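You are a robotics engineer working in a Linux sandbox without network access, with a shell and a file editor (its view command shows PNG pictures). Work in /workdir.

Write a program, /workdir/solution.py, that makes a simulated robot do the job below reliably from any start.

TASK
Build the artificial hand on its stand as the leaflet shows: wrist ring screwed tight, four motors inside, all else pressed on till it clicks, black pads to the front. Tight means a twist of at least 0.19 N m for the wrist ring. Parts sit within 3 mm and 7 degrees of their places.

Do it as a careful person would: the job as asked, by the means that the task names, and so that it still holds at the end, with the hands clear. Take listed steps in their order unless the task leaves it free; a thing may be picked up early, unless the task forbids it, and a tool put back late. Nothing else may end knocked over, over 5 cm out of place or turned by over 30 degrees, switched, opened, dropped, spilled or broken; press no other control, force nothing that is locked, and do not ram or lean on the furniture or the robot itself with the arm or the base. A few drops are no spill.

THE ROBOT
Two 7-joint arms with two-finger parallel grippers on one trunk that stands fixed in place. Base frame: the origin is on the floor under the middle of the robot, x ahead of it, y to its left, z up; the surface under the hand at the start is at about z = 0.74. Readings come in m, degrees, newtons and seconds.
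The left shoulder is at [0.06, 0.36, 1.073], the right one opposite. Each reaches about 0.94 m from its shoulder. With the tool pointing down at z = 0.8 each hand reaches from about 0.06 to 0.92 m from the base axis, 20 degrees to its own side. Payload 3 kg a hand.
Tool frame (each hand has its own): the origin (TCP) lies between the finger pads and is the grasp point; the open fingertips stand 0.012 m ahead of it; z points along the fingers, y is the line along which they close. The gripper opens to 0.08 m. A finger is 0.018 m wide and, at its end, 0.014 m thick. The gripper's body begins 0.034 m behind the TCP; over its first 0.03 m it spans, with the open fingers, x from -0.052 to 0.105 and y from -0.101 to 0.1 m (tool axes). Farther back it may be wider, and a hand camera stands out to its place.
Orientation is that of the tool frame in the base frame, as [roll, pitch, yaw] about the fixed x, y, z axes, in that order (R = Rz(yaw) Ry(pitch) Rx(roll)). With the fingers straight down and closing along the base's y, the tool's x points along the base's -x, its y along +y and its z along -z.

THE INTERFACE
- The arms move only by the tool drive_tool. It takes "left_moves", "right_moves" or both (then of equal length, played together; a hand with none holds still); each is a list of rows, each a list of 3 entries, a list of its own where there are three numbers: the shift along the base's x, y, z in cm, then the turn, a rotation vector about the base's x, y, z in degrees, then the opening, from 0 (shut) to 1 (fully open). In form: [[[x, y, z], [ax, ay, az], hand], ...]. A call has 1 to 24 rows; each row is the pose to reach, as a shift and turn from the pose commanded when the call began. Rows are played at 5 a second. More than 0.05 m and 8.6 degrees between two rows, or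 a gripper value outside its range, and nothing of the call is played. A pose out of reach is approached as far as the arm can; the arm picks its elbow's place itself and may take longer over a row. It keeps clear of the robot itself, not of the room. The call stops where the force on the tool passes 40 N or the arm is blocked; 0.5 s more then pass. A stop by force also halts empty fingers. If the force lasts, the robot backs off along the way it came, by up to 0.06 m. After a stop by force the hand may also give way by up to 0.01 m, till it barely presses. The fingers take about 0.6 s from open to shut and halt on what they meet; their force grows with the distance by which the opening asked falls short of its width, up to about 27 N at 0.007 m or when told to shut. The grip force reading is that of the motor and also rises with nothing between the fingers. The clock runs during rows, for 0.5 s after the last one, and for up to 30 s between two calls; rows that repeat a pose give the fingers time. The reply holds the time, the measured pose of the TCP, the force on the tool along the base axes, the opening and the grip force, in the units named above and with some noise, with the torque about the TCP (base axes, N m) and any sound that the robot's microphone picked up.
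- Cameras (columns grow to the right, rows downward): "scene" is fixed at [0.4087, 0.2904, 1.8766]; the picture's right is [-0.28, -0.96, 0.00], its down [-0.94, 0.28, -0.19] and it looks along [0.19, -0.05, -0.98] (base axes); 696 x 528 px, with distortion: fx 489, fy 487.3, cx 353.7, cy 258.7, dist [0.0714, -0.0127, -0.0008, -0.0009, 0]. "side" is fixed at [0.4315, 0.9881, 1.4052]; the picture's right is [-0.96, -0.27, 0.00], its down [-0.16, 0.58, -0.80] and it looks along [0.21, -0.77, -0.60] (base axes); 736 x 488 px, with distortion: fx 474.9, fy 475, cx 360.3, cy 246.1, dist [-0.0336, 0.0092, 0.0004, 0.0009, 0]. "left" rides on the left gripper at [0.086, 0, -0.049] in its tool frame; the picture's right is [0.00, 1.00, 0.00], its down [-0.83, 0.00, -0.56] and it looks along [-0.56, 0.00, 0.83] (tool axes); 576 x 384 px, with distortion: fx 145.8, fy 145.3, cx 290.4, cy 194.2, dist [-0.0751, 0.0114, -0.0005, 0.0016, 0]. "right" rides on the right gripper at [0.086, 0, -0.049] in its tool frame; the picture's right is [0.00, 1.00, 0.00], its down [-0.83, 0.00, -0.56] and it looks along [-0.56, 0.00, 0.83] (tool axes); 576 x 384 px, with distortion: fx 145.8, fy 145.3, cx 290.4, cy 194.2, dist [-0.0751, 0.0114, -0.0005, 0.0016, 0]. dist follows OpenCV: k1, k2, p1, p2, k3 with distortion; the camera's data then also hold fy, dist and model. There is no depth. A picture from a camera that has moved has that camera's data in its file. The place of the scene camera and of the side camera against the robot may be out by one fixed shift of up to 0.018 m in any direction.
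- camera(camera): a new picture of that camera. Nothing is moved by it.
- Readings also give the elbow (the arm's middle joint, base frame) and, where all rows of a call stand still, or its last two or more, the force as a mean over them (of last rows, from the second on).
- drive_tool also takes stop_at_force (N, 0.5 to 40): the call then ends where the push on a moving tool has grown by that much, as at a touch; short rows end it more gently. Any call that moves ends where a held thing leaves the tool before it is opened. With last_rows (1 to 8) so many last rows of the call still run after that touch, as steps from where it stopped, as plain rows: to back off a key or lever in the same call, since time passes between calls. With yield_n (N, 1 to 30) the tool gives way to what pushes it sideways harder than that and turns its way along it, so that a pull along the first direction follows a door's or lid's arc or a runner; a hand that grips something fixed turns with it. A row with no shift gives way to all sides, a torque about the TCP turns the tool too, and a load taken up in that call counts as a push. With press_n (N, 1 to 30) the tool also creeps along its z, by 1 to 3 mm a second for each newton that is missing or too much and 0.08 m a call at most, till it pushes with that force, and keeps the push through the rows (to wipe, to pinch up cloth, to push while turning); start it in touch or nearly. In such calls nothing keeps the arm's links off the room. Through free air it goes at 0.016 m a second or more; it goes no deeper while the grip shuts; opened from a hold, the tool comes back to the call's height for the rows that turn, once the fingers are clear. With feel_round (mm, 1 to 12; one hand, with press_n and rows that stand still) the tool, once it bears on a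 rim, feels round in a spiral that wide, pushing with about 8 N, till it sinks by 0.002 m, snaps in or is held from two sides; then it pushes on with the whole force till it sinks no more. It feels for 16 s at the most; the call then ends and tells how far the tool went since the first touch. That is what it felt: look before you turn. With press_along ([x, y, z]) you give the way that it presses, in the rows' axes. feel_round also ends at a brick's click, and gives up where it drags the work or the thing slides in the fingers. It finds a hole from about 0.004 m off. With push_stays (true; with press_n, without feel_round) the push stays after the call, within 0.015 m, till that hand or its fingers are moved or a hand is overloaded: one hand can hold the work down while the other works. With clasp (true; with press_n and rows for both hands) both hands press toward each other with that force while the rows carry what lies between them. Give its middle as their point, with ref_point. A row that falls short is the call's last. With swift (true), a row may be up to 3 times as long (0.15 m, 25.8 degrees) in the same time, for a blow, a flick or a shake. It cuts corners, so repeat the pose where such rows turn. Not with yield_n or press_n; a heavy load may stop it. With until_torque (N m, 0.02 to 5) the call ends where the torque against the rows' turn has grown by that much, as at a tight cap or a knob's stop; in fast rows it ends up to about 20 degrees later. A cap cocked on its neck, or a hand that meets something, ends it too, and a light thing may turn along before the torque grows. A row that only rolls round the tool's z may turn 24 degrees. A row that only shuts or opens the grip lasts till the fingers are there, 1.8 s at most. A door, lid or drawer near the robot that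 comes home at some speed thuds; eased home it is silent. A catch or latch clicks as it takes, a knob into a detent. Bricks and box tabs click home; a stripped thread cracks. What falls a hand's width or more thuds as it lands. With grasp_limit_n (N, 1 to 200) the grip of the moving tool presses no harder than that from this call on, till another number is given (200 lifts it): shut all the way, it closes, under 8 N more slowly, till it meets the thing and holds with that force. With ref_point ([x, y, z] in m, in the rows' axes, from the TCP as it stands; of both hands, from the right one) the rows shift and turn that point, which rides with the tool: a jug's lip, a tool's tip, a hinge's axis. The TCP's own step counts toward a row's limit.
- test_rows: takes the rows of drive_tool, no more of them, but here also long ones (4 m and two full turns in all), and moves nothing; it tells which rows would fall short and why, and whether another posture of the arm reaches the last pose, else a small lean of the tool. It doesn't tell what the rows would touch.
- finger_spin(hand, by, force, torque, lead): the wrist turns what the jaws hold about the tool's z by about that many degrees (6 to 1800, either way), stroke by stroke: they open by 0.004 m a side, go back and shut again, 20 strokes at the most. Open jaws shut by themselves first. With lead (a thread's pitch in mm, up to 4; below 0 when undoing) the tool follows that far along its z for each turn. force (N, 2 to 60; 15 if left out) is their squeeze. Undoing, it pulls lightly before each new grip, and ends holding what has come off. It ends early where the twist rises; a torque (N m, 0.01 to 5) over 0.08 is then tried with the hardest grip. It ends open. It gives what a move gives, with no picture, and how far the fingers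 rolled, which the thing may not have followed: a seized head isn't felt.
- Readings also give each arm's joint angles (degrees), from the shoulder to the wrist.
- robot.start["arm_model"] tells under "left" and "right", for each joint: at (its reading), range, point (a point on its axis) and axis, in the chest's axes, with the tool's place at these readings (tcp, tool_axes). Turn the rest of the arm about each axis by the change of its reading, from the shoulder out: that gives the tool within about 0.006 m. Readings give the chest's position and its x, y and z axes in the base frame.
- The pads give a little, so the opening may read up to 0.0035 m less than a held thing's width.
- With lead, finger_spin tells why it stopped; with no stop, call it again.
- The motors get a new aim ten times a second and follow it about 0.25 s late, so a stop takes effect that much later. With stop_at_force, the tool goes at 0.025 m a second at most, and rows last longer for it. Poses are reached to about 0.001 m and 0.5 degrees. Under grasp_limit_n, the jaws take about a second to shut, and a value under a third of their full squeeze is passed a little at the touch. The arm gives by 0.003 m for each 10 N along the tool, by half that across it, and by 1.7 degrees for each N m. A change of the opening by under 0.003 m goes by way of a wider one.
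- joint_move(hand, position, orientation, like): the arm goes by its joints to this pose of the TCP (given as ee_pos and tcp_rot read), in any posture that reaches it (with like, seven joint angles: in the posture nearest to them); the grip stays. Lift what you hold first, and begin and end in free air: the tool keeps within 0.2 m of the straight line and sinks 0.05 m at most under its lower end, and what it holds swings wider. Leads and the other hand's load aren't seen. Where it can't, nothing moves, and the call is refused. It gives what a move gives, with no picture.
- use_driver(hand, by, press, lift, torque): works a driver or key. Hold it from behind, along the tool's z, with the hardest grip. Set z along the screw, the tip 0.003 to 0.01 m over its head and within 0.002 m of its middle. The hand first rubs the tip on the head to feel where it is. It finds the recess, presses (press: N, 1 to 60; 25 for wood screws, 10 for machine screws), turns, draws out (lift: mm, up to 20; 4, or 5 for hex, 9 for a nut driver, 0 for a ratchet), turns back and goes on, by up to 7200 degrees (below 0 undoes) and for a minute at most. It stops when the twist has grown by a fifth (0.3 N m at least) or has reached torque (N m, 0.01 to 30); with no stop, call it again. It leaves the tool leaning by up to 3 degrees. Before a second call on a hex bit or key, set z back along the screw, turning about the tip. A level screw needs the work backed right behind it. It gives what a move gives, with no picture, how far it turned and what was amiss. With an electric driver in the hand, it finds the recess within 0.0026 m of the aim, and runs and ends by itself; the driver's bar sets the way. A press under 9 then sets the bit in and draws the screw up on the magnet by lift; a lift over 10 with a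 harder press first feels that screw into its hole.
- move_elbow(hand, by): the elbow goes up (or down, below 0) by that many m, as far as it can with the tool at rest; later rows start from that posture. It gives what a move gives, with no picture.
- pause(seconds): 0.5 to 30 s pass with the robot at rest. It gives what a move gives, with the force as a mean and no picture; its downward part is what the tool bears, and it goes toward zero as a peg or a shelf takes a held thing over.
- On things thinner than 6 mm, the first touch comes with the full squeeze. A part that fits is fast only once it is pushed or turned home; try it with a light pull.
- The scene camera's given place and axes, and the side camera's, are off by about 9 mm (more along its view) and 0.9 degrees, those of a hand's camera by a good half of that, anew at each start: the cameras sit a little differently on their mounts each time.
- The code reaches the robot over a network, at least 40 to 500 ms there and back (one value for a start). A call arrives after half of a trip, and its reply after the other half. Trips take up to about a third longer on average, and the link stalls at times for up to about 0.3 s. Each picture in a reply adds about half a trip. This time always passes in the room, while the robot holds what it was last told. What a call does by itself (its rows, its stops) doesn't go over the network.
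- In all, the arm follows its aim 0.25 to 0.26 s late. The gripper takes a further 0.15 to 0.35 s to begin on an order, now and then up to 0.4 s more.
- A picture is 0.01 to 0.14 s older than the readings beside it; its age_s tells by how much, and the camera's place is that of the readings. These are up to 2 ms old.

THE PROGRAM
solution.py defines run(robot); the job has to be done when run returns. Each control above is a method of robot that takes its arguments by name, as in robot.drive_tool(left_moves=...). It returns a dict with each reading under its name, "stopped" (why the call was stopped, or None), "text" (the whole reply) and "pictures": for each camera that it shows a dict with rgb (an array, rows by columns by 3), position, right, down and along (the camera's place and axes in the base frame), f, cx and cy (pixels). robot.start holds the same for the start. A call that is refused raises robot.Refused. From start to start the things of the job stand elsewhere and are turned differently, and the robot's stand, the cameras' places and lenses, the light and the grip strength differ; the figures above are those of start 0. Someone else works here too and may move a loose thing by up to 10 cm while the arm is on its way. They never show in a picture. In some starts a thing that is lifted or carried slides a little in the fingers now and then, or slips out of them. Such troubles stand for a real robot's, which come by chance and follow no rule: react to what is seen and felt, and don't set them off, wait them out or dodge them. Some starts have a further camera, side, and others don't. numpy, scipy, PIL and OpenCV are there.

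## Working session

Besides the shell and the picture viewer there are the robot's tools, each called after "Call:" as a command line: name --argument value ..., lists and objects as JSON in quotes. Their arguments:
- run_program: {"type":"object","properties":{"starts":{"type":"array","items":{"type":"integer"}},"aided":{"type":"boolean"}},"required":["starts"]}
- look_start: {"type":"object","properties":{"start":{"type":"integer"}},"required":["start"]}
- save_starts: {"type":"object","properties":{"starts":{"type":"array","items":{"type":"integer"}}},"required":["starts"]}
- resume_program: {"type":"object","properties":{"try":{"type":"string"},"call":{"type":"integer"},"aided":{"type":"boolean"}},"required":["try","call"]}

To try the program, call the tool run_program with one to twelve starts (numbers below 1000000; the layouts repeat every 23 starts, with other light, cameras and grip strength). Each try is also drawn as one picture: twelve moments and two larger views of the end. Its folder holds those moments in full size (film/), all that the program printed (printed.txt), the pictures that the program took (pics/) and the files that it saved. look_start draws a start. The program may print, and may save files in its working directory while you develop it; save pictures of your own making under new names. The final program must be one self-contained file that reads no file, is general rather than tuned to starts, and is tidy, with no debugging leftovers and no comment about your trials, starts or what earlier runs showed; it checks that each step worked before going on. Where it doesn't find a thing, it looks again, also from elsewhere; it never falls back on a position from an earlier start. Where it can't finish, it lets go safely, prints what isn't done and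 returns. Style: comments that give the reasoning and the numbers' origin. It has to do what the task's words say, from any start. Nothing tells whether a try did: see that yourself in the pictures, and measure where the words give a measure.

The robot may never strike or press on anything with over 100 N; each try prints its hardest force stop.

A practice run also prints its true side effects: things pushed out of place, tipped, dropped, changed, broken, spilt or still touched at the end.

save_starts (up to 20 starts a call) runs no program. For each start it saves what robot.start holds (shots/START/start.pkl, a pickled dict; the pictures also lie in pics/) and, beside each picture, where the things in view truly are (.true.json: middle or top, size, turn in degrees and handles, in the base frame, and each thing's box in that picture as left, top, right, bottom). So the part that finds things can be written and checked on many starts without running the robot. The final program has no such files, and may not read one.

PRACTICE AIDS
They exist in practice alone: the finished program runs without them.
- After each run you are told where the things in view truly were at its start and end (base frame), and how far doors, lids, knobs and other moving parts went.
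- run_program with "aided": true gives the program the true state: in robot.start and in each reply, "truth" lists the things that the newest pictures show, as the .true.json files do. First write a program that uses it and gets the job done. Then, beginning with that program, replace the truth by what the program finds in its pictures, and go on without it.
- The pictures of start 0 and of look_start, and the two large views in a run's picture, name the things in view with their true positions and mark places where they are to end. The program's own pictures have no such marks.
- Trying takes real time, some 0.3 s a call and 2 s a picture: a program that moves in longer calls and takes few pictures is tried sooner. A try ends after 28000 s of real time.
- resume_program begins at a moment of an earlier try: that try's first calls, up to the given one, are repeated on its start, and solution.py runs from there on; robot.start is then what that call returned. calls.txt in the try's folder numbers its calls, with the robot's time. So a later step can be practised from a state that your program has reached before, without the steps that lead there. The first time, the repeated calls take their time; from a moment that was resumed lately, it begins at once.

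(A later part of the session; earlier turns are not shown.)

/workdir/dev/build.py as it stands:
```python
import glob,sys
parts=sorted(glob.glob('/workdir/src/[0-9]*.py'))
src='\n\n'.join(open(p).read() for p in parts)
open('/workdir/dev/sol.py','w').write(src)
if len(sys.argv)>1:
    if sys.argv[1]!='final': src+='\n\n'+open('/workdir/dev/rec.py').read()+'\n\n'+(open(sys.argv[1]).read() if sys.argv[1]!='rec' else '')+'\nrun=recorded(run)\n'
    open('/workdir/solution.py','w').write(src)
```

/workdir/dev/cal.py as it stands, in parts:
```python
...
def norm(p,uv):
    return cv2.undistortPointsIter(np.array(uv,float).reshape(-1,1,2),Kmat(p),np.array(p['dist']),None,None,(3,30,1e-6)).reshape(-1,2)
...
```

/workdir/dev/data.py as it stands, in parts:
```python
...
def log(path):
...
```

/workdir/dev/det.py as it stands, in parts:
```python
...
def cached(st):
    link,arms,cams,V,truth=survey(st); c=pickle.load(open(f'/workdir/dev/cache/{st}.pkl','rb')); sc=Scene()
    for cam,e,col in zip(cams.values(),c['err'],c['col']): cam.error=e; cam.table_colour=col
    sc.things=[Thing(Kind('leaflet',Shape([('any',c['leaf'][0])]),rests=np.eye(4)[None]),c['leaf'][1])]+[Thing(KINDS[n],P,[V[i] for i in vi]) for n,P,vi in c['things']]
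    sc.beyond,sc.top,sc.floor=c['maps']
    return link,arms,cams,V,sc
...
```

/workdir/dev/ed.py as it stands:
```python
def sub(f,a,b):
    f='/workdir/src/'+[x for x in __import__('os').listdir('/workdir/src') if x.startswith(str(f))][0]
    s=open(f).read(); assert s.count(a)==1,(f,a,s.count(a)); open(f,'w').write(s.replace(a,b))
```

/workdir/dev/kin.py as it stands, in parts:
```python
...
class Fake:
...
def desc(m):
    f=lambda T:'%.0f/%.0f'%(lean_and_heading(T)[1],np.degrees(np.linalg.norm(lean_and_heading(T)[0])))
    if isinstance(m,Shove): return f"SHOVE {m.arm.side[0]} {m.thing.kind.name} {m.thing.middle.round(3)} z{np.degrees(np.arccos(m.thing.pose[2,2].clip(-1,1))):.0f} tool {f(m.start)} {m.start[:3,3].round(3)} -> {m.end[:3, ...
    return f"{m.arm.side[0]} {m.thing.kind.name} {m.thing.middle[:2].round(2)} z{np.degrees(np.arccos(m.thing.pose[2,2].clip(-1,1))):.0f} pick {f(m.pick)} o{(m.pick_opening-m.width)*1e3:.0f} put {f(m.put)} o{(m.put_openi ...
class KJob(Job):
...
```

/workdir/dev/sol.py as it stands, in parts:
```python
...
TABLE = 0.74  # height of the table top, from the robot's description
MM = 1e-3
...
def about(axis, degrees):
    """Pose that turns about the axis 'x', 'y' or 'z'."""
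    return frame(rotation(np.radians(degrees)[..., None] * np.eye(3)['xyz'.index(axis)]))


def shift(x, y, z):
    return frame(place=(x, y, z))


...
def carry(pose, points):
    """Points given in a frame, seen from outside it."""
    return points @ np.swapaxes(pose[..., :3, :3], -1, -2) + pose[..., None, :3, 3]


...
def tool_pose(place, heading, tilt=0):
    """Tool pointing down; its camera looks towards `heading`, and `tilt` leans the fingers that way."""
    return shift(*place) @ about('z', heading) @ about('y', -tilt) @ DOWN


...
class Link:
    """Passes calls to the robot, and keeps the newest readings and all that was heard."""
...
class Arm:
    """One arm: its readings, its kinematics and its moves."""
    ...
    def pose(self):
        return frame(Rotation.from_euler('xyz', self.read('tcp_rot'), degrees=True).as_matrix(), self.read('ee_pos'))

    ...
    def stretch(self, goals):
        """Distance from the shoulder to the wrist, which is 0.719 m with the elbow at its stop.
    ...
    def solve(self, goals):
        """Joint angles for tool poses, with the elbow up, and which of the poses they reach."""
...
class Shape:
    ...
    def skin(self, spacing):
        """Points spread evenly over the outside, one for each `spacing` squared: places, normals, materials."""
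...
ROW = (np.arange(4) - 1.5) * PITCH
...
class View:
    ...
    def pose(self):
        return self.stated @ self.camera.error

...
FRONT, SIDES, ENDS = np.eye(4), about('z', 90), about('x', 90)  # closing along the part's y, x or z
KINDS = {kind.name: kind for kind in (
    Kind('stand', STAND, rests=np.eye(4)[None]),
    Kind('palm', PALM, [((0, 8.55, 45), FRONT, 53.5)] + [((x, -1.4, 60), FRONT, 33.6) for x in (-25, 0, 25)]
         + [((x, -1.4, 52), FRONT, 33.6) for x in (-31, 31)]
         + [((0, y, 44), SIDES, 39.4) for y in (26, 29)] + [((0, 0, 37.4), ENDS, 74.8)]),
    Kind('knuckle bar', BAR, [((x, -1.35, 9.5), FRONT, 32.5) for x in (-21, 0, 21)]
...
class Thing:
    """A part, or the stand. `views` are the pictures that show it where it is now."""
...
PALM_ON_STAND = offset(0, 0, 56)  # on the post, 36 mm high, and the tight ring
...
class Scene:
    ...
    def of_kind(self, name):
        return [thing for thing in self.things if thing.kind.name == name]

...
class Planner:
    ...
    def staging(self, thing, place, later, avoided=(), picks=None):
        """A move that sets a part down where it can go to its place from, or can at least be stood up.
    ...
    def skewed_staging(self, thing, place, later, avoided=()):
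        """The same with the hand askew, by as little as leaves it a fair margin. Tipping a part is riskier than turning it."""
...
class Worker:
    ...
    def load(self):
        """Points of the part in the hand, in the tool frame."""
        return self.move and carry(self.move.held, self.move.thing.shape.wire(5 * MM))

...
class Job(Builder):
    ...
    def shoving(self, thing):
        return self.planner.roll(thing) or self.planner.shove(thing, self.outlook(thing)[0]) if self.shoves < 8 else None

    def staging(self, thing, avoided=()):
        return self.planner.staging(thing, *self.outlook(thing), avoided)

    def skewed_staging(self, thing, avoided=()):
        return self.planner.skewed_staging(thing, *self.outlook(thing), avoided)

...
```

```bash
cd /workdir/dev; cat /tmp/k1.txt | tail -2; OMP_NUM_THREADS=1 python - <<'EOF'
import glob,collections,re
from data import *
c=collections.Counter()
for p in sorted(glob.glob('/workdir/runs/042_start74'))+sorted(glob.glob('/workdir/runs/039*')):
    L=log(p); c.update(re.sub(r'[-\d.]+','#',r['stopped']) for _,_,r in L if r.get('stopped'))
for k,v in c.items(): print(v,k)
EOF
```

```text
6 done 18 stagings 7 worst 8.4 robot s 628 calls 296 cpu 28 top 1.02 jm 5
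8 done 18 stagings 6 worst 3.4 robot s 574 calls 281 cpu 27 top 1.02 jm 4
126 stopped in row # (left hand): the force on the tool changed by as much as was asked; the commanded pose now lies on the row's line, as far along as the tool got
6 the twist at the wrist rose to the torque asked for
54 stopped in row # (left hand): it sank and bears again, or is held from two sides; the commanded pose is now the measured one
1 stopped in row # (left hand): the force on the tool passed its limit at # N (the readings are from after the stop); the commanded pose is now the measured one
1 stopped in row # (right hand): the held thing left the tool; the commanded pose is now the measured one
15 stopped in row # (right hand): the force on the tool changed by as much as was asked; the commanded pose now lies on the row's line, as far along as the tool got
1 stopped in row # (left hand): the held thing left the tool; the commanded pose is now the measured one
2 stopped in row # (right hand): it sank and bears again, or is held from two sides; the commanded pose is now the measured one
```

```bash
cd /workdir/dev; cat > /tmp/e.py <<'EOF'
from ed import sub
sub(20, """        sounds = re.findall(""", """        if 'passed its limit' in (reply.get('stopped') or ''):
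            print(f'At {reply["time"]} s: {reply["stopped"]}')
        sounds = re.findall(""")
EOF
PYTHONPATH=. python /tmp/e.py; python build.py final; cp ../solution.py ../solution_v8_final.py; OMP_NUM_THREADS=1 python -c "import sol"
```

```text
(no output)
```

Call:
run_program --starts '[94,95,96,97,98,99]'

```text
start 94: the program ran to its end; ended at 934 s after 385 calls; force stops 0; side effects: none; picture: runs/048_start94/film.png
truly, at the start (base frame, m): finger motor middle [0.713, 0.642, 0.757], turned 21.0 degrees; finger motor middle [0.739, 0.452, 0.759], turned -94.0 degrees; finger motor middle [0.736, 0.406, 0.759], turned -94.0 degrees; finger motor middle [0.733, 0.36, 0.759], turned -94.0 degrees; wrist ring middle [0.644, 0.26, 0.75], turned 116.0 degrees; hand palm middle [0.855, 0.29, 0.777], turned 74.0 degrees; knuckle bar middle [0.791, 0.023, 0.758], turned -116.0 degrees; finger link middle [0.582, 0.293, 0.765], turned 121.0 degrees; fingertip middle [0.745, -0.118, 0.762], turned -45.0 degrees; finger link middle [0.56, 0.394, 0.765], turned -106.0 degrees; fingertip middle [0.59, 0.192, 0.762], turned 145.0 degrees; finger link middle [0.572, 0.435, 0.765], turned -125.0 degrees; fingertip middle [0.545, -0.222, 0.762], turned -7.0 degrees; finger link middle [0.641, 0.373, 0.775], turned -37.0 degrees; fingertip middle [0.708, -0.186, 0.762], turned 137.0 degrees; thumb link middle [0.616, 0.62, 0.762], turned 157.0 degrees
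truly, at the end (base frame, m): finger motor middle [0.76, 0.129, 0.866], turned -15.0 degrees; finger motor middle [0.76, 0.191, 0.866], turned -132.0 degrees; finger motor middle [0.76, 0.17, 0.866], turned -131.0 degrees; finger motor middle [0.76, 0.149, 0.866], turned -127.0 degrees; wrist ring middle [0.76, 0.16, 0.786], turned 128.0 degrees; hand palm middle [0.768, 0.148, 0.834], turned -90.0 degrees; knuckle bar middle [0.759, 0.16, 0.89], turned -90.0 degrees; finger link middle [0.759, 0.191, 0.916], turned -90.0 degrees; fingertip middle [0.757, 0.17, 0.958], turned -90.0 degrees; finger link middle [0.759, 0.149, 0.923], turned -90.0 degrees; fingertip middle [0.757, 0.128, 0.958], turned -90.0 degrees; finger link middle [0.759, 0.17, 0.92], turned -90.0 degrees; fingertip middle [0.757, 0.149, 0.961], turned -90.0 degrees; finger link middle [0.759, 0.128, 0.92], turned -90.0 degrees; fingertip middle [0.757, 0.191, 0.954], turned -90.0 degrees; thumb link middle [0.756, 0.096, 0.851], turned -90.0 degrees
Every part is fitted.

start 95: the program ran to its end; ended at 1295 s after 619 calls; force stops 0; side effects: none; picture: runs/048_start95/film.png
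truly, at the start (base frame, m): finger motor middle [0.766, 0.574, 0.759], turned -90.0 degrees; finger motor middle [0.766, 0.528, 0.759], turned -90.0 degrees; finger motor middle [0.765, 0.482, 0.759], turned -90.0 degrees; finger motor middle [0.714, 0.386, 0.757], turned 126.0 degrees; wrist ring middle [0.706, 0.317, 0.75], turned 99.0 degrees; hand palm middle [0.816, 0.223, 0.777], turned 152.0 degrees; knuckle bar middle [0.643, 0.134, 0.758], turned 51.0 degrees; finger link middle [0.631, 0.318, 0.765], turned -101.0 degrees; fingertip middle [0.703, -0.299, 0.762], turned -142.0 degrees; finger link middle [0.927, 0.318, 0.765], turned -105.0 degrees; fingertip middle [0.846, -0.113, 0.762], turned -39.0 degrees; finger link middle [0.77, 0.646, 0.75], turned -1.0 degrees; fingertip middle [0.634, 0.025, 0.762], turned -132.0 degrees; finger link middle [0.703, 0.528, 0.765], turned -122.0 degrees; fingertip middle [0.757, -0.184, 0.762], turned -67.0 degrees; thumb link middle [0.698, 0.653, 0.762], turned -124.0 degrees
truly, at the end (base frame, m): finger motor middle [0.76, 0.128, 0.866], turned -120.0 degrees; finger motor middle [0.76, 0.191, 0.866], turned -135.0 degrees; finger motor middle [0.76, 0.171, 0.866], turned -132.0 degrees; finger motor middle [0.76, 0.149, 0.866], turned 97.0 degrees; wrist ring middle [0.76, 0.16, 0.786], turned 87.0 degrees; hand palm middle [0.768, 0.148, 0.834], turned -90.0 degrees; knuckle bar middle [0.759, 0.16, 0.89], turned -90.0 degrees; finger link middle [0.759, 0.149, 0.923], turned -90.0 degrees; fingertip middle [0.757, 0.17, 0.958], turned -90.0 degrees; finger link middle [0.759, 0.17, 0.92], turned -90.0 degrees; fingertip middle [0.757, 0.191, 0.954], turned -89.0 degrees; finger link middle [0.759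, 0.191, 0.916], turned -90.0 degrees; fingertip middle [0.757, 0.128, 0.958], turned -90.0 degrees; finger link middle [0.759, 0.128, 0.92], turned -90.0 degrees; fingertip middle [0.757, 0.15, 0.961], turned -90.0 degrees; thumb link middle [0.757, 0.096, 0.851], turned -90.0 degrees
wrist ring: the thumb tip is not where it was
thumb tip: the thumb tip slipped out
A picture is left out: stopped in row 1 (left hand): the held thing left the tool; the commanded pose is now the measured one
fingertip: the fingertip slipped out
Every part is fitted.

start 96: the program ran to its end; ended at 1111 s after 532 calls; force stops 0; side effects: none; picture: runs/048_start96/film.png
truly, at the start (base frame, m): finger motor middle [0.764, 0.408, 0.759], turned -93.0 degrees; finger motor middle [0.762, 0.362, 0.759], turned -93.0 degrees; finger motor middle [0.759, 0.316, 0.759], turned -93.0 degrees; finger motor middle [0.757, 0.27, 0.759], turned -93.0 degrees; wrist ring middle [0.574, 0.211, 0.75], turned -76.0 degrees; hand palm middle [0.812, 0.157, 0.777], turned 147.0 degrees; knuckle bar middle [0.787, -0.297, 0.758], turned 173.0 degrees; finger link middle [0.623, 0.616, 0.765], turned 136.0 degrees; fingertip middle [0.659, 0.254, 0.762], turned -167.0 degrees; finger link middle [0.848, 0.426, 0.765], turned 61.0 degrees; fingertip middle [0.795, -0.062, 0.762], turned 163.0 degrees; finger link middle [0.544, 0.582, 0.765], turned 99.0 degrees; fingertip middle [0.657, 0.065, 0.762], turned -99.0 degrees; finger link middle [0.775, 0.477, 0.749], turned 33.0 degrees; fingertip middle [0.726, -0.13, 0.762], turned -162.0 degrees; thumb link middle [0.74, 0.004, 0.762], turned -106.0 degrees
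truly, at the end (base frame, m): finger motor middle [0.76, 0.12, 0.866], turned -123.0 degrees; finger motor middle [0.76, 0.078, 0.866], turned -111.0 degrees; finger motor middle [0.76, 0.099, 0.866], turned -114.0 degrees; finger motor middle [0.76, 0.142, 0.866], turned -122.0 degrees; wrist ring middle [0.76, 0.11, 0.786], turned -45.0 degrees; hand palm middle [0.768, 0.098, 0.834], turned -90.0 degrees; knuckle bar middle [0.759, 0.11, 0.89], turned -90.0 degrees; finger link middle [0.759, 0.1, 0.923], turned -90.0 degrees; fingertip middle [0.757, 0.078, 0.958], turned -90.0 degrees; finger link middle [0.759, 0.121, 0.92], turned -91.0 degrees; fingertip middle [0.757, 0.142, 0.954], turned -91.0 degrees; finger link middle [0.759, 0.079, 0.92], turned -90.0 degrees; fingertip middle [0.757, 0.12, 0.958], turned -90.0 degrees; finger link middle [0.759, 0.142, 0.916], turned -90.0 degrees; fingertip middle [0.757, 0.099, 0.961], turned -90.0 degrees; thumb link middle [0.756, 0.046, 0.851], turned -90.0 degrees
finger link: the finger link is not where it was
Every part is fitted.

start 97: the program ran to its end; ended at 966 s after 433 calls; force stops 0; side effects: none; picture: runs/048_start97/film.png
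truly, at the start (base frame, m): finger motor middle [0.881, 0.604, 0.757], turned -156.0 degrees; finger motor middle [0.76, 0.523, 0.759], turned -90.0 degrees; finger motor middle [0.76, 0.477, 0.759], turned -90.0 degrees; finger motor middle [0.76, 0.431, 0.759], turned -90.0 degrees; wrist ring middle [0.761, 0.275, 0.75], turned -120.0 degrees; hand palm middle [0.73, 0.059, 0.777], turned -104.0 degrees; knuckle bar middle [0.841, 0.066, 0.758], turned 111.0 degrees; finger link middle [0.813, 0.479, 0.765], turned 172.0 degrees; fingertip middle [0.586, 0.144, 0.762], turned -164.0 degrees; finger link middle [0.55, 0.409, 0.765], turned -94.0 degrees; fingertip middle [0.772, -0.041, 0.762], turned -54.0 degrees; finger link middle [0.707, 0.53, 0.765], turned 69.0 degrees; fingertip middle [0.546, -0.182, 0.762], turned 113.0 degrees; finger link middle [0.714, 0.361, 0.765], turned -45.0 degrees; fingertip middle [0.739, -0.238, 0.762], turned -134.0 degrees; thumb link middle [0.894, 0.527, 0.762], turned 29.0 degrees
truly, at the end (base frame, m): finger motor middle [0.76, 0.191, 0.866], turned 112.0 degrees; finger motor middle [0.76, 0.17, 0.866], turned -140.0 degrees; finger motor middle [0.76, 0.129, 0.866], turned -114.0 degrees; finger motor middle [0.76, 0.149, 0.866], turned -126.0 degrees; wrist ring middle [0.76, 0.16, 0.786], turned 67.0 degrees; hand palm middle [0.768, 0.148, 0.834], turned -90.0 degrees; knuckle bar middle [0.759, 0.16, 0.89], turned -90.0 degrees; finger link middle [0.759, 0.191, 0.916], turned -90.0 degrees; fingertip middle [0.757, 0.128, 0.958], turned -90.0 degrees; finger link middle [0.759, 0.128, 0.92], turned -90.0 degrees; fingertip middle [0.757, 0.149, 0.961], turned -90.0 degrees; finger link middle [0.759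, 0.17, 0.92], turned -90.0 degrees; fingertip middle [0.757, 0.17, 0.958], turned -90.0 degrees; finger link middle [0.759, 0.149, 0.923], turned -90.0 degrees; fingertip middle [0.757, 0.191, 0.954], turned -90.0 degrees; thumb link middle [0.756, 0.096, 0.851], turned -90.0 degrees
palm: the palm slipped out
Every part is fitted.

start 98: the program ran to its end; ended at 882 s after 447 calls; force stops 0; side effects: none; picture: runs/048_start98/film.png
truly, at the start (base frame, m): finger motor middle [0.805, 0.512, 0.759], turned -88.0 degrees; finger motor middle [0.807, 0.466, 0.759], turned -88.0 degrees; finger motor middle [0.809, 0.42, 0.759], turned -88.0 degrees; finger motor middle [0.811, 0.374, 0.759], turned -88.0 degrees; wrist ring middle [0.656, 0.236, 0.75], turned 42.0 degrees; hand palm middle [0.913, 0.192, 0.777], turned -71.0 degrees; knuckle bar middle [0.683, 0.01, 0.758], turned -81.0 degrees; finger link middle [0.837, 0.587, 0.765], turned 36.0 degrees; fingertip middle [0.729, -0.154, 0.762], turned -127.0 degrees; finger link middle [0.622, 0.266, 0.749], turned -138.0 degrees; fingertip middle [0.805, -0.067, 0.749], turned 5.0 degrees; finger link middle [0.772, 0.272, 0.765], turned 97.0 degrees; fingertip middle [0.593, -0.187, 0.762], turned -89.0 degrees; finger link middle [0.717, 0.132, 0.765], turned -29.0 degrees; fingertip middle [0.829, -0.26, 0.762], turned 175.0 degrees; thumb link middle [0.775, 0.091, 0.774], turned -12.0 degrees
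truly, at the end (base frame, m): finger motor middle [0.811, 0.141, 0.866], turned -135.0 degrees; finger motor middle [0.81, 0.079, 0.866], turned -86.0 degrees; finger motor middle [0.81, 0.1, 0.866], turned -131.0 degrees; finger motor middle [0.81, 0.121, 0.866], turned -126.0 degrees; wrist ring middle [0.81, 0.11, 0.786], turned -24.0 degrees; hand palm middle [0.818, 0.097, 0.834], turned -91.0 degrees; knuckle bar middle [0.809, 0.11, 0.89], turned -90.0 degrees; finger link middle [0.809, 0.121, 0.92], turned -91.0 degrees; fingertip middle [0.807, 0.099, 0.961], turned -90.0 degrees; finger link middle [0.809, 0.141, 0.916], turned -90.0 degrees; fingertip middle [0.807, 0.142, 0.954], turned -90.0 degrees; finger link middle [0.809, 0.078, 0.92], turned -90.0 degrees; fingertip middle [0.807, 0.078, 0.958], turned -90.0 degrees; finger link middle [0.809, 0.099, 0.923], turned -90.0 degrees; fingertip middle [0.807, 0.121, 0.958], turned -91.0 degrees; thumb link middle [0.806, 0.046, 0.851], turned -90.0 degrees
Every part is fitted.

start 99: the program ran to its end; ended at 709 s after 295 calls; force stops 0; side effects: none; picture: runs/048_start99/film.png
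truly, at the start (base frame, m): finger motor middle [0.868, 0.565, 0.757], turned 67.0 degrees; finger motor middle [0.76, 0.523, 0.759], turned -90.0 degrees; finger motor middle [0.76, 0.477, 0.759], turned -90.0 degrees; finger motor middle [0.76, 0.431, 0.759], turned -90.0 degrees; wrist ring middle [0.756, 0.267, 0.75], turned 1.0 degrees; hand palm middle [0.79, 0.072, 0.777], turned -2.0 degrees; knuckle bar middle [0.879, -0.043, 0.758], turned -178.0 degrees; finger link middle [0.549, 0.494, 0.75], turned -98.0 degrees; fingertip middle [0.56, -0.203, 0.762], turned -51.0 degrees; finger link middle [0.677, 0.677, 0.765], turned 84.0 degrees; fingertip middle [0.749, -0.023, 0.762], turned 51.0 degrees; finger link middle [0.865, 0.433, 0.765], turned 37.0 degrees; fingertip middle [0.554, 0.085, 0.762], turned 80.0 degrees; finger link middle [0.553, 0.388, 0.765], turned -11.0 degrees; fingertip middle [0.62, 0.016, 0.762], turned -63.0 degrees; thumb link middle [0.692, 0.538, 0.762], turned 40.0 degrees
truly, at the end (base frame, m): finger motor middle [0.76, 0.192, 0.866], turned -14.0 degrees; finger motor middle [0.76, 0.17, 0.866], turned -141.0 degrees; finger motor middle [0.76, 0.149, 0.866], turned -132.0 degrees; finger motor middle [0.76, 0.129, 0.866], turned -111.0 degrees; wrist ring middle [0.76, 0.16, 0.786], turned -11.0 degrees; hand palm middle [0.768, 0.147, 0.834], turned -90.0 degrees; knuckle bar middle [0.954, -0.093, 0.758], turned -175.0 degrees; finger link middle [0.549, 0.494, 0.75], turned -98.0 degrees; fingertip middle [0.56, -0.203, 0.762], turned -51.0 degrees; finger link middle [0.677, 0.677, 0.765], turned 84.0 degrees; fingertip middle [0.749, -0.023, 0.762], turned 51.0 degrees; finger link middle [0.865, 0.433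, 0.765], turned 37.0 degrees; fingertip middle [0.554, 0.085, 0.762], turned 80.0 degrees; finger link middle [0.553, 0.388, 0.765], turned -11.0 degrees; fingertip middle [0.62, 0.016, 0.762], turned -63.0 degrees; thumb link middle [0.692, 0.538, 0.762], turned 40.0 degrees
knuckle bar: the knuckle bar is not where it was
knuckle bar: no way to grip it was found
knuckle bar: no way to grip it was found
knuckle bar: no way to grip it was found
knuckle bar: no way to grip it was found
knuckle bar: no way to grip it was found
knuckle bar: no way to grip it was found
knuckle bar: no way to grip it was found
knuckle bar: no way to grip it was found
knuckle bar: no way to grip it was found
knuckle bar: no way to grip it was found
knuckle bar: no way to grip it was found
Giving up: Trouble('the knuckle bar could not be fitted')
Not done: knuckle bar, battery, thumb link, thumb tip, finger link, finger link, finger link, finger link, fingertip, fingertip, fingertip, fingertip
```

View /workdir/runs/048_start99/film.png

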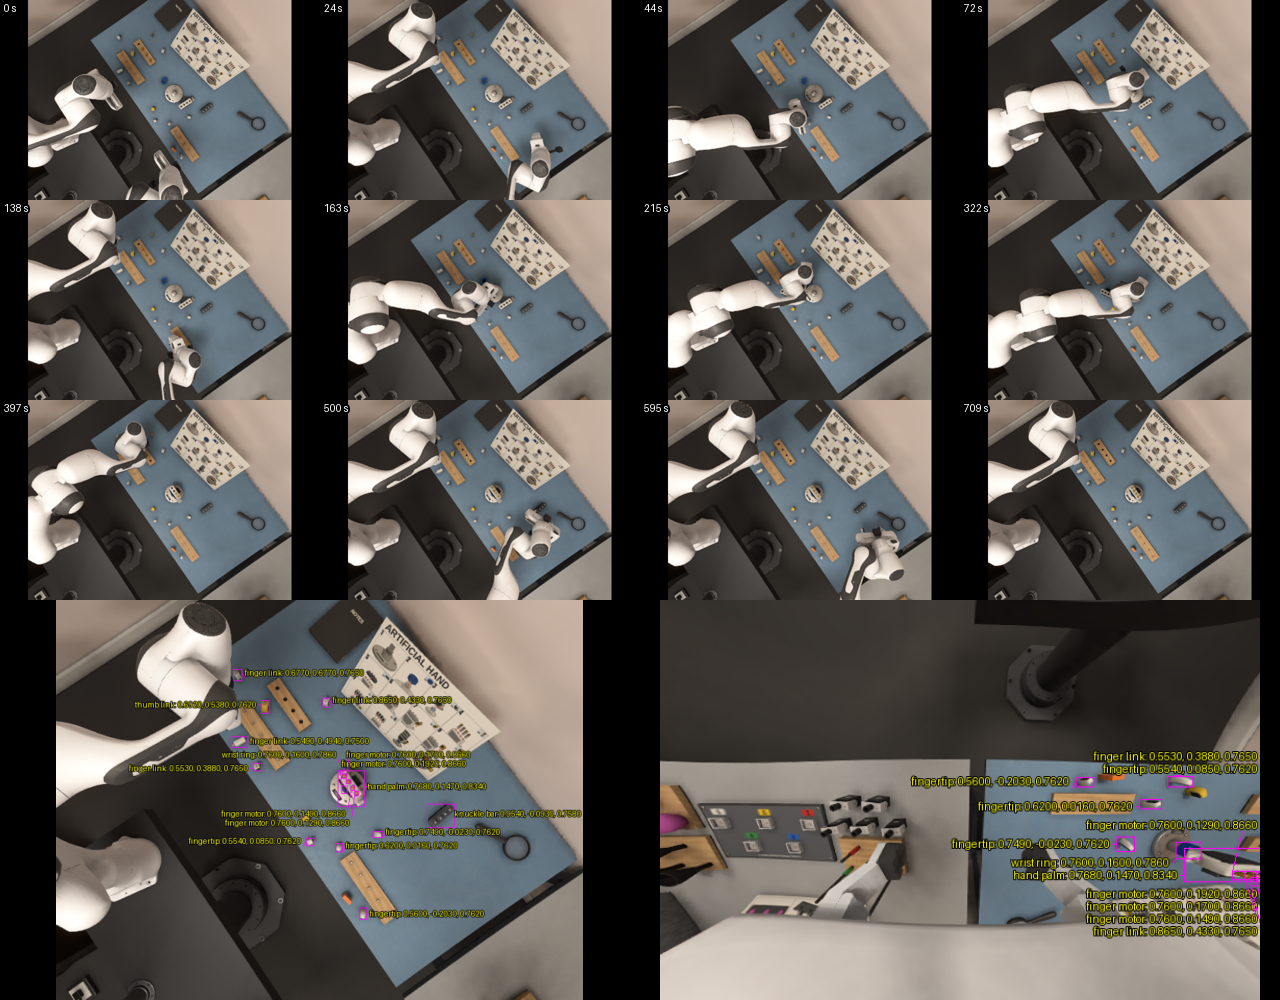

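```bash
cd /workdir/runs; OMP_NUM_THREADS=1 python - <<'EOF'
import json,glob,numpy as np
run='048_start99'
C=[l.split() for l in open(run+'/calls.txt')]; P=sorted(glob.glob(run+'/pics/*.json'))
P=[p for p in P if not p.split('/')[-1].startswith('000') and 'true' not in p]
cur=[];prev=0;k=0
for n,t,_,name in C:
    t=float(t)
    if name=='camera':
        j=json.load(open(P[k])); 
        if 135<int(n)<215: print(n,t,P[k].split('/')[-1],np.round(j['position'],3).tolist(),cur)
        cur=[]; k+=1
    else: cur.append(round(t-prev,1))
    prev=t
EOF
cd ../dev; sed -n 1,60p det.py
```

```text
139 371.7 166_left.json [0.69, 0.524, 0.852] [1.2, 1.1, 4.7, 1.4, 1.6, 1.1, 4.4]
144 376.6 172_left.json [0.687, 0.524, 0.852] [1.1, 1.4, 1.2, 1.1]
146 380.8 174_left.json [0.739, 0.234, 0.963] [4.2]
154 396.3 182_left.json [0.682, 0.559, 0.851] [1.2, 1.2, 4.7, 1.4, 1.4, 1.2, 4.3]
159 401.1 188_left.json [0.682, 0.557, 0.853] [1.1, 1.3, 1.2, 1.2]
161 405.4 190_left.json [0.737, 0.252, 0.966] [4.2]
169 422.6 199_left.json [0.768, 0.558, 0.82] [1.2, 1.1, 6.5, 1.4, 1.4, 1.1, 4.4]
174 427.4 204_left.json [0.768, 0.554, 0.82] [1.0, 1.4, 1.2, 1.1]
176 431.4 206_left.json [0.734, 0.288, 0.935] [4.0]
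186 456.8 217_right.json [0.903, -0.045, 0.887] [1.2, 1.1, 4.0, 1.4, 2.1, 1.2, 6.9, 3.8, 3.6]
189 462.8 220_right.json [0.818, -0.118, 0.889] [1.6, 4.4]
191 464.7 222_right.json [0.79, -0.096, 0.889] [1.9]
193 468.0 224_right.json [0.774, 0.003, 0.887] [3.2]
197 479.0 229_left.json [0.804, 0.08, 0.887] [4.4, 1.5, 5.0]
199 486.6 231_left.json [0.785, 0.05, 0.886] [7.5]
201 488.5 233_left.json [0.748, -0.019, 0.888] [1.8]
204 497.6 236_right.json [0.844, -0.284, 0.888] [4.9, 4.1]
206 500.1 239_right.json [0.805, -0.148, 0.888] [2.4]
208 507.4 241_right.json [0.844, -0.284, 0.888] [7.2]
210 509.9 243_right.json [0.806, -0.15, 0.887] [2.4]
212 511.8 245_right.json [0.793, -0.092, 0.889] [1.9]
from data import *
TN={'finger motor':'motor','hand palm':'palm','thumb end':'thumb tip'}
def errors(things,truth):
    out=[]; used=set()
    for t in truth:
        n=TN.get(t['name'],t['name']); c=[x for x in things if x.kind.name==n]
        if not c: out.append(f'MISSING {n}'); continue
        x=min(c,key=lambda x:np.linalg.norm(x.middle-t['centre'])); d=(x.middle-t['centre'])*1e3
        tilt=np.degrees(np.arccos(np.clip(x.pose[2,2],-1,1))); dy=wrap(np.degrees(np.arctan2(x.pose[1,0],x.pose[0,0]))-t['yaw']) if len(x.kind.twins)==1 and tilt<20 else 0
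        if np.abs(d).max()>2 or abs(dy)>4 or abs(tilt-t['tilt'])>4: out.append(f"{n} {t['centre']} d{d.round(1)} yaw{dy:.0f} tilt{tilt:.0f}/{t['tilt']}")
    for k in KINDS.values():
        if sum(x.kind is k for x in things)!=k.count: out.append(f'COUNT {k.name}')
    return out
def detect(st):
    link,arms,cams,V,truth=survey(st); sc=Scene(); sc.take_stock(list(cams.values()),V); sc.face_stand(sc.of_kind('stand')[0]); sc.moved=sc.drop_moved(V)
    out=dict(err=[c.error for c in cams.values()],col=[c.table_colour for c in cams.values()],things=[(t.kind.name,t.pose,[V.index(v) for v in t.views]) for t in sc.things[1:]],leaf=(sc.things[0].shape.pieces[0]/MM,sc.things[0].pose),maps=(sc.beyond,sc.top,sc.floor))
    pickle.dump(out,open(f'/workdir/dev/cache/{st}.pkl','wb'))
    return sc,truth
def cached(st):
    link,arms,cams,V,truth=survey(st); c=pickle.load(open(f'/workdir/dev/cache/{st}.pkl','rb')); sc=Scene()
    for cam,e,col in zip(cams.values(),c['err'],c['col']): cam.error=e; cam.table_colour=col
    sc.things=[Thing(Kind('leaflet',Shape([('any',c['leaf'][0])]),rests=np.eye(4)[None]),c['leaf'][1])]+[Thing(KINDS[n],P,[V[i] for i in vi]) for n,P,vi in c['things']]
    sc.beyond,sc.top,sc.floor=c['maps']
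    return link,arms,cams,V,sc
if __name__=='__main__':
    for st in map(int,sys.argv[1:]):
        t0=time.time(); sc,truth=detect(st); T=sc.things[1:]
        S=sc.of_kind('stand')[0].pose
        print(st,round(time.time()-t0),'s stand',(S[:2,3]*1e3).round(1),np.degrees(np.arctan2(S[1,0],S[0,0])).round(1),'doubt',[t.kind.name for t in T if t.doubtful],'moved',[t.kind.name for t in sc.moved],errors(T,truth),flush=True)
```

Call:
save_starts --starts '[99]'

```text
shots/99: start.pkl, pics/000_scene.true.json, pics/000_right.true.json, pics/000_left.true.json, pics/000_side.true.json
```

```bash
cd /workdir/dev; OMP_NUM_THREADS=1 python - <<'EOF'
from data import *
st=pickle.load(open('/workdir/shots/99/start.pkl','rb'))
class R: start=st
link=Link(R); arms=[Arm(link,s) for s in('left','right')]
for a in arms: print(a.side,a.shoulder,np.degrees(a.limits).round().tolist())
print(st['chest position'])
a=arms[1]
bar=Thing(KINDS['knuckle bar'],shift(0.954,-0.093,TABLE)@about('z',-175)@KINDS['knuckle bar'].rests[0])
P=carry(bar.pose,np.vstack([bar.shape.skin(2*MM)[0],bar.shape.corners])); d=np.linalg.norm(P-a.shoulder,axis=1)
print('nearest',d.min(),P[d.argmin()])
for x in ROW:
    for z in (28,33): 
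        p=carry(bar.pose,np.array([[x,0,z]])*MM)[0]; print(x,z,p,np.linalg.norm(p-a.shoulder))
# best lean for a TCP at the nearest peg
p=carry(bar.pose,np.array([[ROW[3],0,30]])*MM)[0]
b=np.degrees(np.arctan2(*(p-a.shoulder)[1::-1]))
for tilt in (20,30,40,45,50,55,60,70,80):
    T=tool_pose(p,b,tilt); print(tilt,a.stretch(T).round(4),a.solve(T[None])[1],np.degrees(a.solve(T[None])[0]).round())
# all shots: shoulder heights
for f in sorted(glob.glob('/workdir/shots/*/start.pkl'))[:30]:
    s=pickle.load(open(f,'rb')); R.start=s; print(f.split('/')[3],Arm(Link(R),'right').shoulder,end='; ')
EOF
```

```text
left [0.0601 0.3599 1.0729] [[-164.0, 164.0], [-99.0, 99.0], [-164.0, 164.0], [6.0, 174.0], [-164.0, 164.0], [-33.0, 179.0], [-209.0, 119.0]]
right [ 0.0601 -0.3601  1.0729] [[-164.0, 164.0], [-99.0, 99.0], [-164.0, 164.0], [6.0, 174.0], [-164.0, 164.0], [-33.0, 179.0], [-209.0, 119.0]]
[0.0001, -0.0001, 1.0729]
nearest 0.9420164686497019 [ 0.9114 -0.11    0.7565]
-31.5 28 [ 0.9855 -0.0916  0.768 ] 1.0106520802722534
-31.5 33 [ 0.9855 -0.0916  0.773 ] 1.0091549075135262
-10.5 28 [ 0.9646 -0.0934  0.768 ] 0.9910383253432357
-10.5 33 [ 0.9646 -0.0934  0.773 ] 0.9895114765878792
10.5 28 [ 0.9437 -0.0953  0.768 ] 0.9714825254422317
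10.5 33 [ 0.9437 -0.0953  0.773 ] 0.9699248925765419
31.5 28 [ 0.9227 -0.0971  0.768 ] 0.9519882521229491
31.5 33 [ 0.9227 -0.0971  0.773 ] 0.9503986701274932
20 0.7611 [False] [[17. 78.  0. 42. -0. 40.  0.]]
30 0.7413 [False] [[17. 78.  0. 46. -0. 25.  0.]]
40 0.7296 [False] [[17. 96.  0. 17. -0. 26.  0.]]
45 0.7269 [False] [[17. 91.  0. 31. -0. 14.  0.]]
50 0.7265 [False] [[17. 90.  0. 35. -0.  5.  0.]]
55 0.7284 [False] [[17. 94.  0. 30. -0.  1.  0.]]
60 0.7324 [False] [[17. 96.  0. 16.  7.  1. -7.]]
70 0.7468 [False] [[ 17.  90.   0.  39.  -0. -23.   0.]]
80 0.7357 [False] [[ 17.  96.   0.  17.  -0. -17.   0.]]
0 [ 0.06   -0.3599  1.0731]; 1 [ 0.0601 -0.36    1.0731]; 10 [ 0.0601 -0.3602  1.0729]; 11 [ 0.06   -0.3601  1.0732]; 12 [ 0.0601 -0.36    1.0729]; 13 [ 0.0601 -0.3599  1.0728]; 14 [ 0.0599 -0.3599  1.073 ]; 15 [ 0.0599 -0.36    1.0731]; 16 [ 0.06   -0.3599  1.0729]; 17 [ 0.06   -0.3601  1.0732]; 18 [ 0.0599 -0.3601  1.0731]; 19 [ 0.06   -0.3601  1.0731]; 2 [ 0.0601 -0.3599  1.0729]; 20 [ 0.06  -0.36   1.073]; 21 [ 0.0602 -0.36    1.073 ]; 22 [ 0.06   -0.36    1.0732]; 3 [ 0.06   -0.36    1.0732]; 4 [ 0.0599 -0.3601  1.0731]; 5 [ 0.0599 -0.36    1.0731]; 6 [ 0.0602 -0.3598  1.073 ]; 7 [ 0.06   -0.36    1.0729]; 8 [ 0.0599 -0.3601  1.073 ]; 9 [ 0.06   -0.3601  1.0731]; 99 [ 0.0601 -0.3601  1.0729]; 
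```

```bash
cd /workdir/dev; cp -r ../src ../src_v8; cat > /tmp/e.py <<'EOF'
from ed import sub
sub(45, "[((x, -1.35, 9.5), FRONT, 32.5) for x in (-21, 0, 21)]", "[((x, -1.35, 9.5), FRONT, 32.5) for x in (-21, 0, 21)] + [((x, 0, 12), FRONT, 29.8) for x in (-38, 38)]")
EOF
PYTHONPATH=. python /tmp/e.py; python build.py; cat > far.py <<'EOF'
from kin import *
link,arms,cams,V,sc=cached(7); R=Fake(link.robot.start); j=KJob(R); R.job=j; j.scene=j.planner.scene=sc; j.log=[]; j.gone=[]
stand,=sc.of_kind('stand'); j.origin=stand.pose@PALM_ON_STAND
for name,done in (('knuckle bar',6),):
    j.done=done; t=sc.of_kind(name)[0]
    for back in (0,0.005,0.01,0.02,0.03):
        for yaw in (-175,-160,-130,-75):
            t.pose=shift(0.954-back,-0.093,TABLE)@about('z',yaw)@t.kind.rests[0]
            m=j.staging(t) or j.skewed_staging(t) or j.shoving(t)
            print(name,back,yaw,m and desc(m),flush=True)
EOF
OMP_NUM_THREADS=1 timeout 500 python far.py
```

```text
knuckle bar 0 -175 None
knuckle bar 0 -160 None
knuckle bar 0 -130 None
knuckle bar 0 -75 None
knuckle bar 0.005 -175 None
knuckle bar 0.005 -160 None
knuckle bar 0.005 -130 None
knuckle bar 0.005 -75 None
knuckle bar 0.01 -175 SHOVE r knuckle bar [ 0.944 -0.093  0.758] z0 tool 167/45 [ 0.87  -0.162  0.766] -> [ 0.92  -0.144  0.766] o80 out [-0.  0.  0.] c21.7
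knuckle bar 0.01 -160 None
knuckle bar 0.01 -130 None
knuckle bar 0.01 -75 None
knuckle bar 0.02 -175 r knuckle bar [ 0.93 -0.09] z0 pick -175/50 o12 put 180/50 o12 tcp[32. -1. 19.] w32 c13.4
knuckle bar 0.02 -160 r knuckle bar [ 0.93 -0.09] z0 pick -160/40 o12 put -150/40 o12 tcp[31. -1. 21.] w32 c12.6
knuckle bar 0.02 -130 SHOVE r knuckle bar [ 0.934 -0.093  0.758] z0 tool 147/45 [ 0.898 -0.195  0.766] -> [ 0.907 -0.143  0.766] o80 out [-0.  0.  0.] c17.4
knuckle bar 0.02 -75 SHOVE r knuckle bar [ 0.934 -0.093  0.758] z0 tool 147/45 [ 0.921 -0.197  0.766] -> [ 0.911 -0.145  0.766] o80 out [-0.  0.  0.] c16.9
knuckle bar 0.03 -175 r knuckle bar [ 0.92 -0.09] z0 pick -175/40 o12 put 180/40 o12 tcp[29. -1. 19.] w32 c10.5
knuckle bar 0.03 -160 r knuckle bar [ 0.92 -0.09] z0 pick -160/40 o12 put 180/40 o12 tcp[29. -1. 19.] w32 c10.9
knuckle bar 0.03 -130 r knuckle bar [ 0.92 -0.09] z0 pick -170/40 o39 put 180/40 o12 tcp[29. -1. 19.] w32 c10.8 SKEW(-40, 0)
knuckle bar 0.03 -75 SHOVE r knuckle bar [ 0.924 -0.093  0.758] z0 tool 147/45 [ 0.911 -0.197  0.766] -> [ 0.901 -0.145  0.766] o80 out [-0.  0.  0.] c15.9
```

```bash
cd /workdir; ls; cmp solution.py solution_v8_final.py && echo same; diff -r src src_v8; wc -l solution.py
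```

```text
dev
pics
runs
shots
solution.py
solution_v5_final.py
solution_v7_final.py
solution_v8_final.py
src
src_v1
src_v2
src_v3
src_v4
src_v5
src_v6
src_v7
src_v8
start0
v
same
diff -r src/45_kinds.py src_v8/45_kinds.py
84c84
<     Kind('knuckle bar', BAR, [((x, -1.35, 9.5), FRONT, 32.5) for x in (-21, 0, 21)] + [((x, 0, 12), FRONT, 29.8) for x in (-38, 38)]
---
>     Kind('knuckle bar', BAR, [((x, -1.35, 9.5), FRONT, 32.5) for x in (-21, 0, 21)]
2546 solution.py
```

```bash
cd /workdir; rm -r src; cp -r src_v8 src; cd dev; python build.py; cd ..; cmp solution.py solution_v8_final.py && echo same
```

```text
same
```

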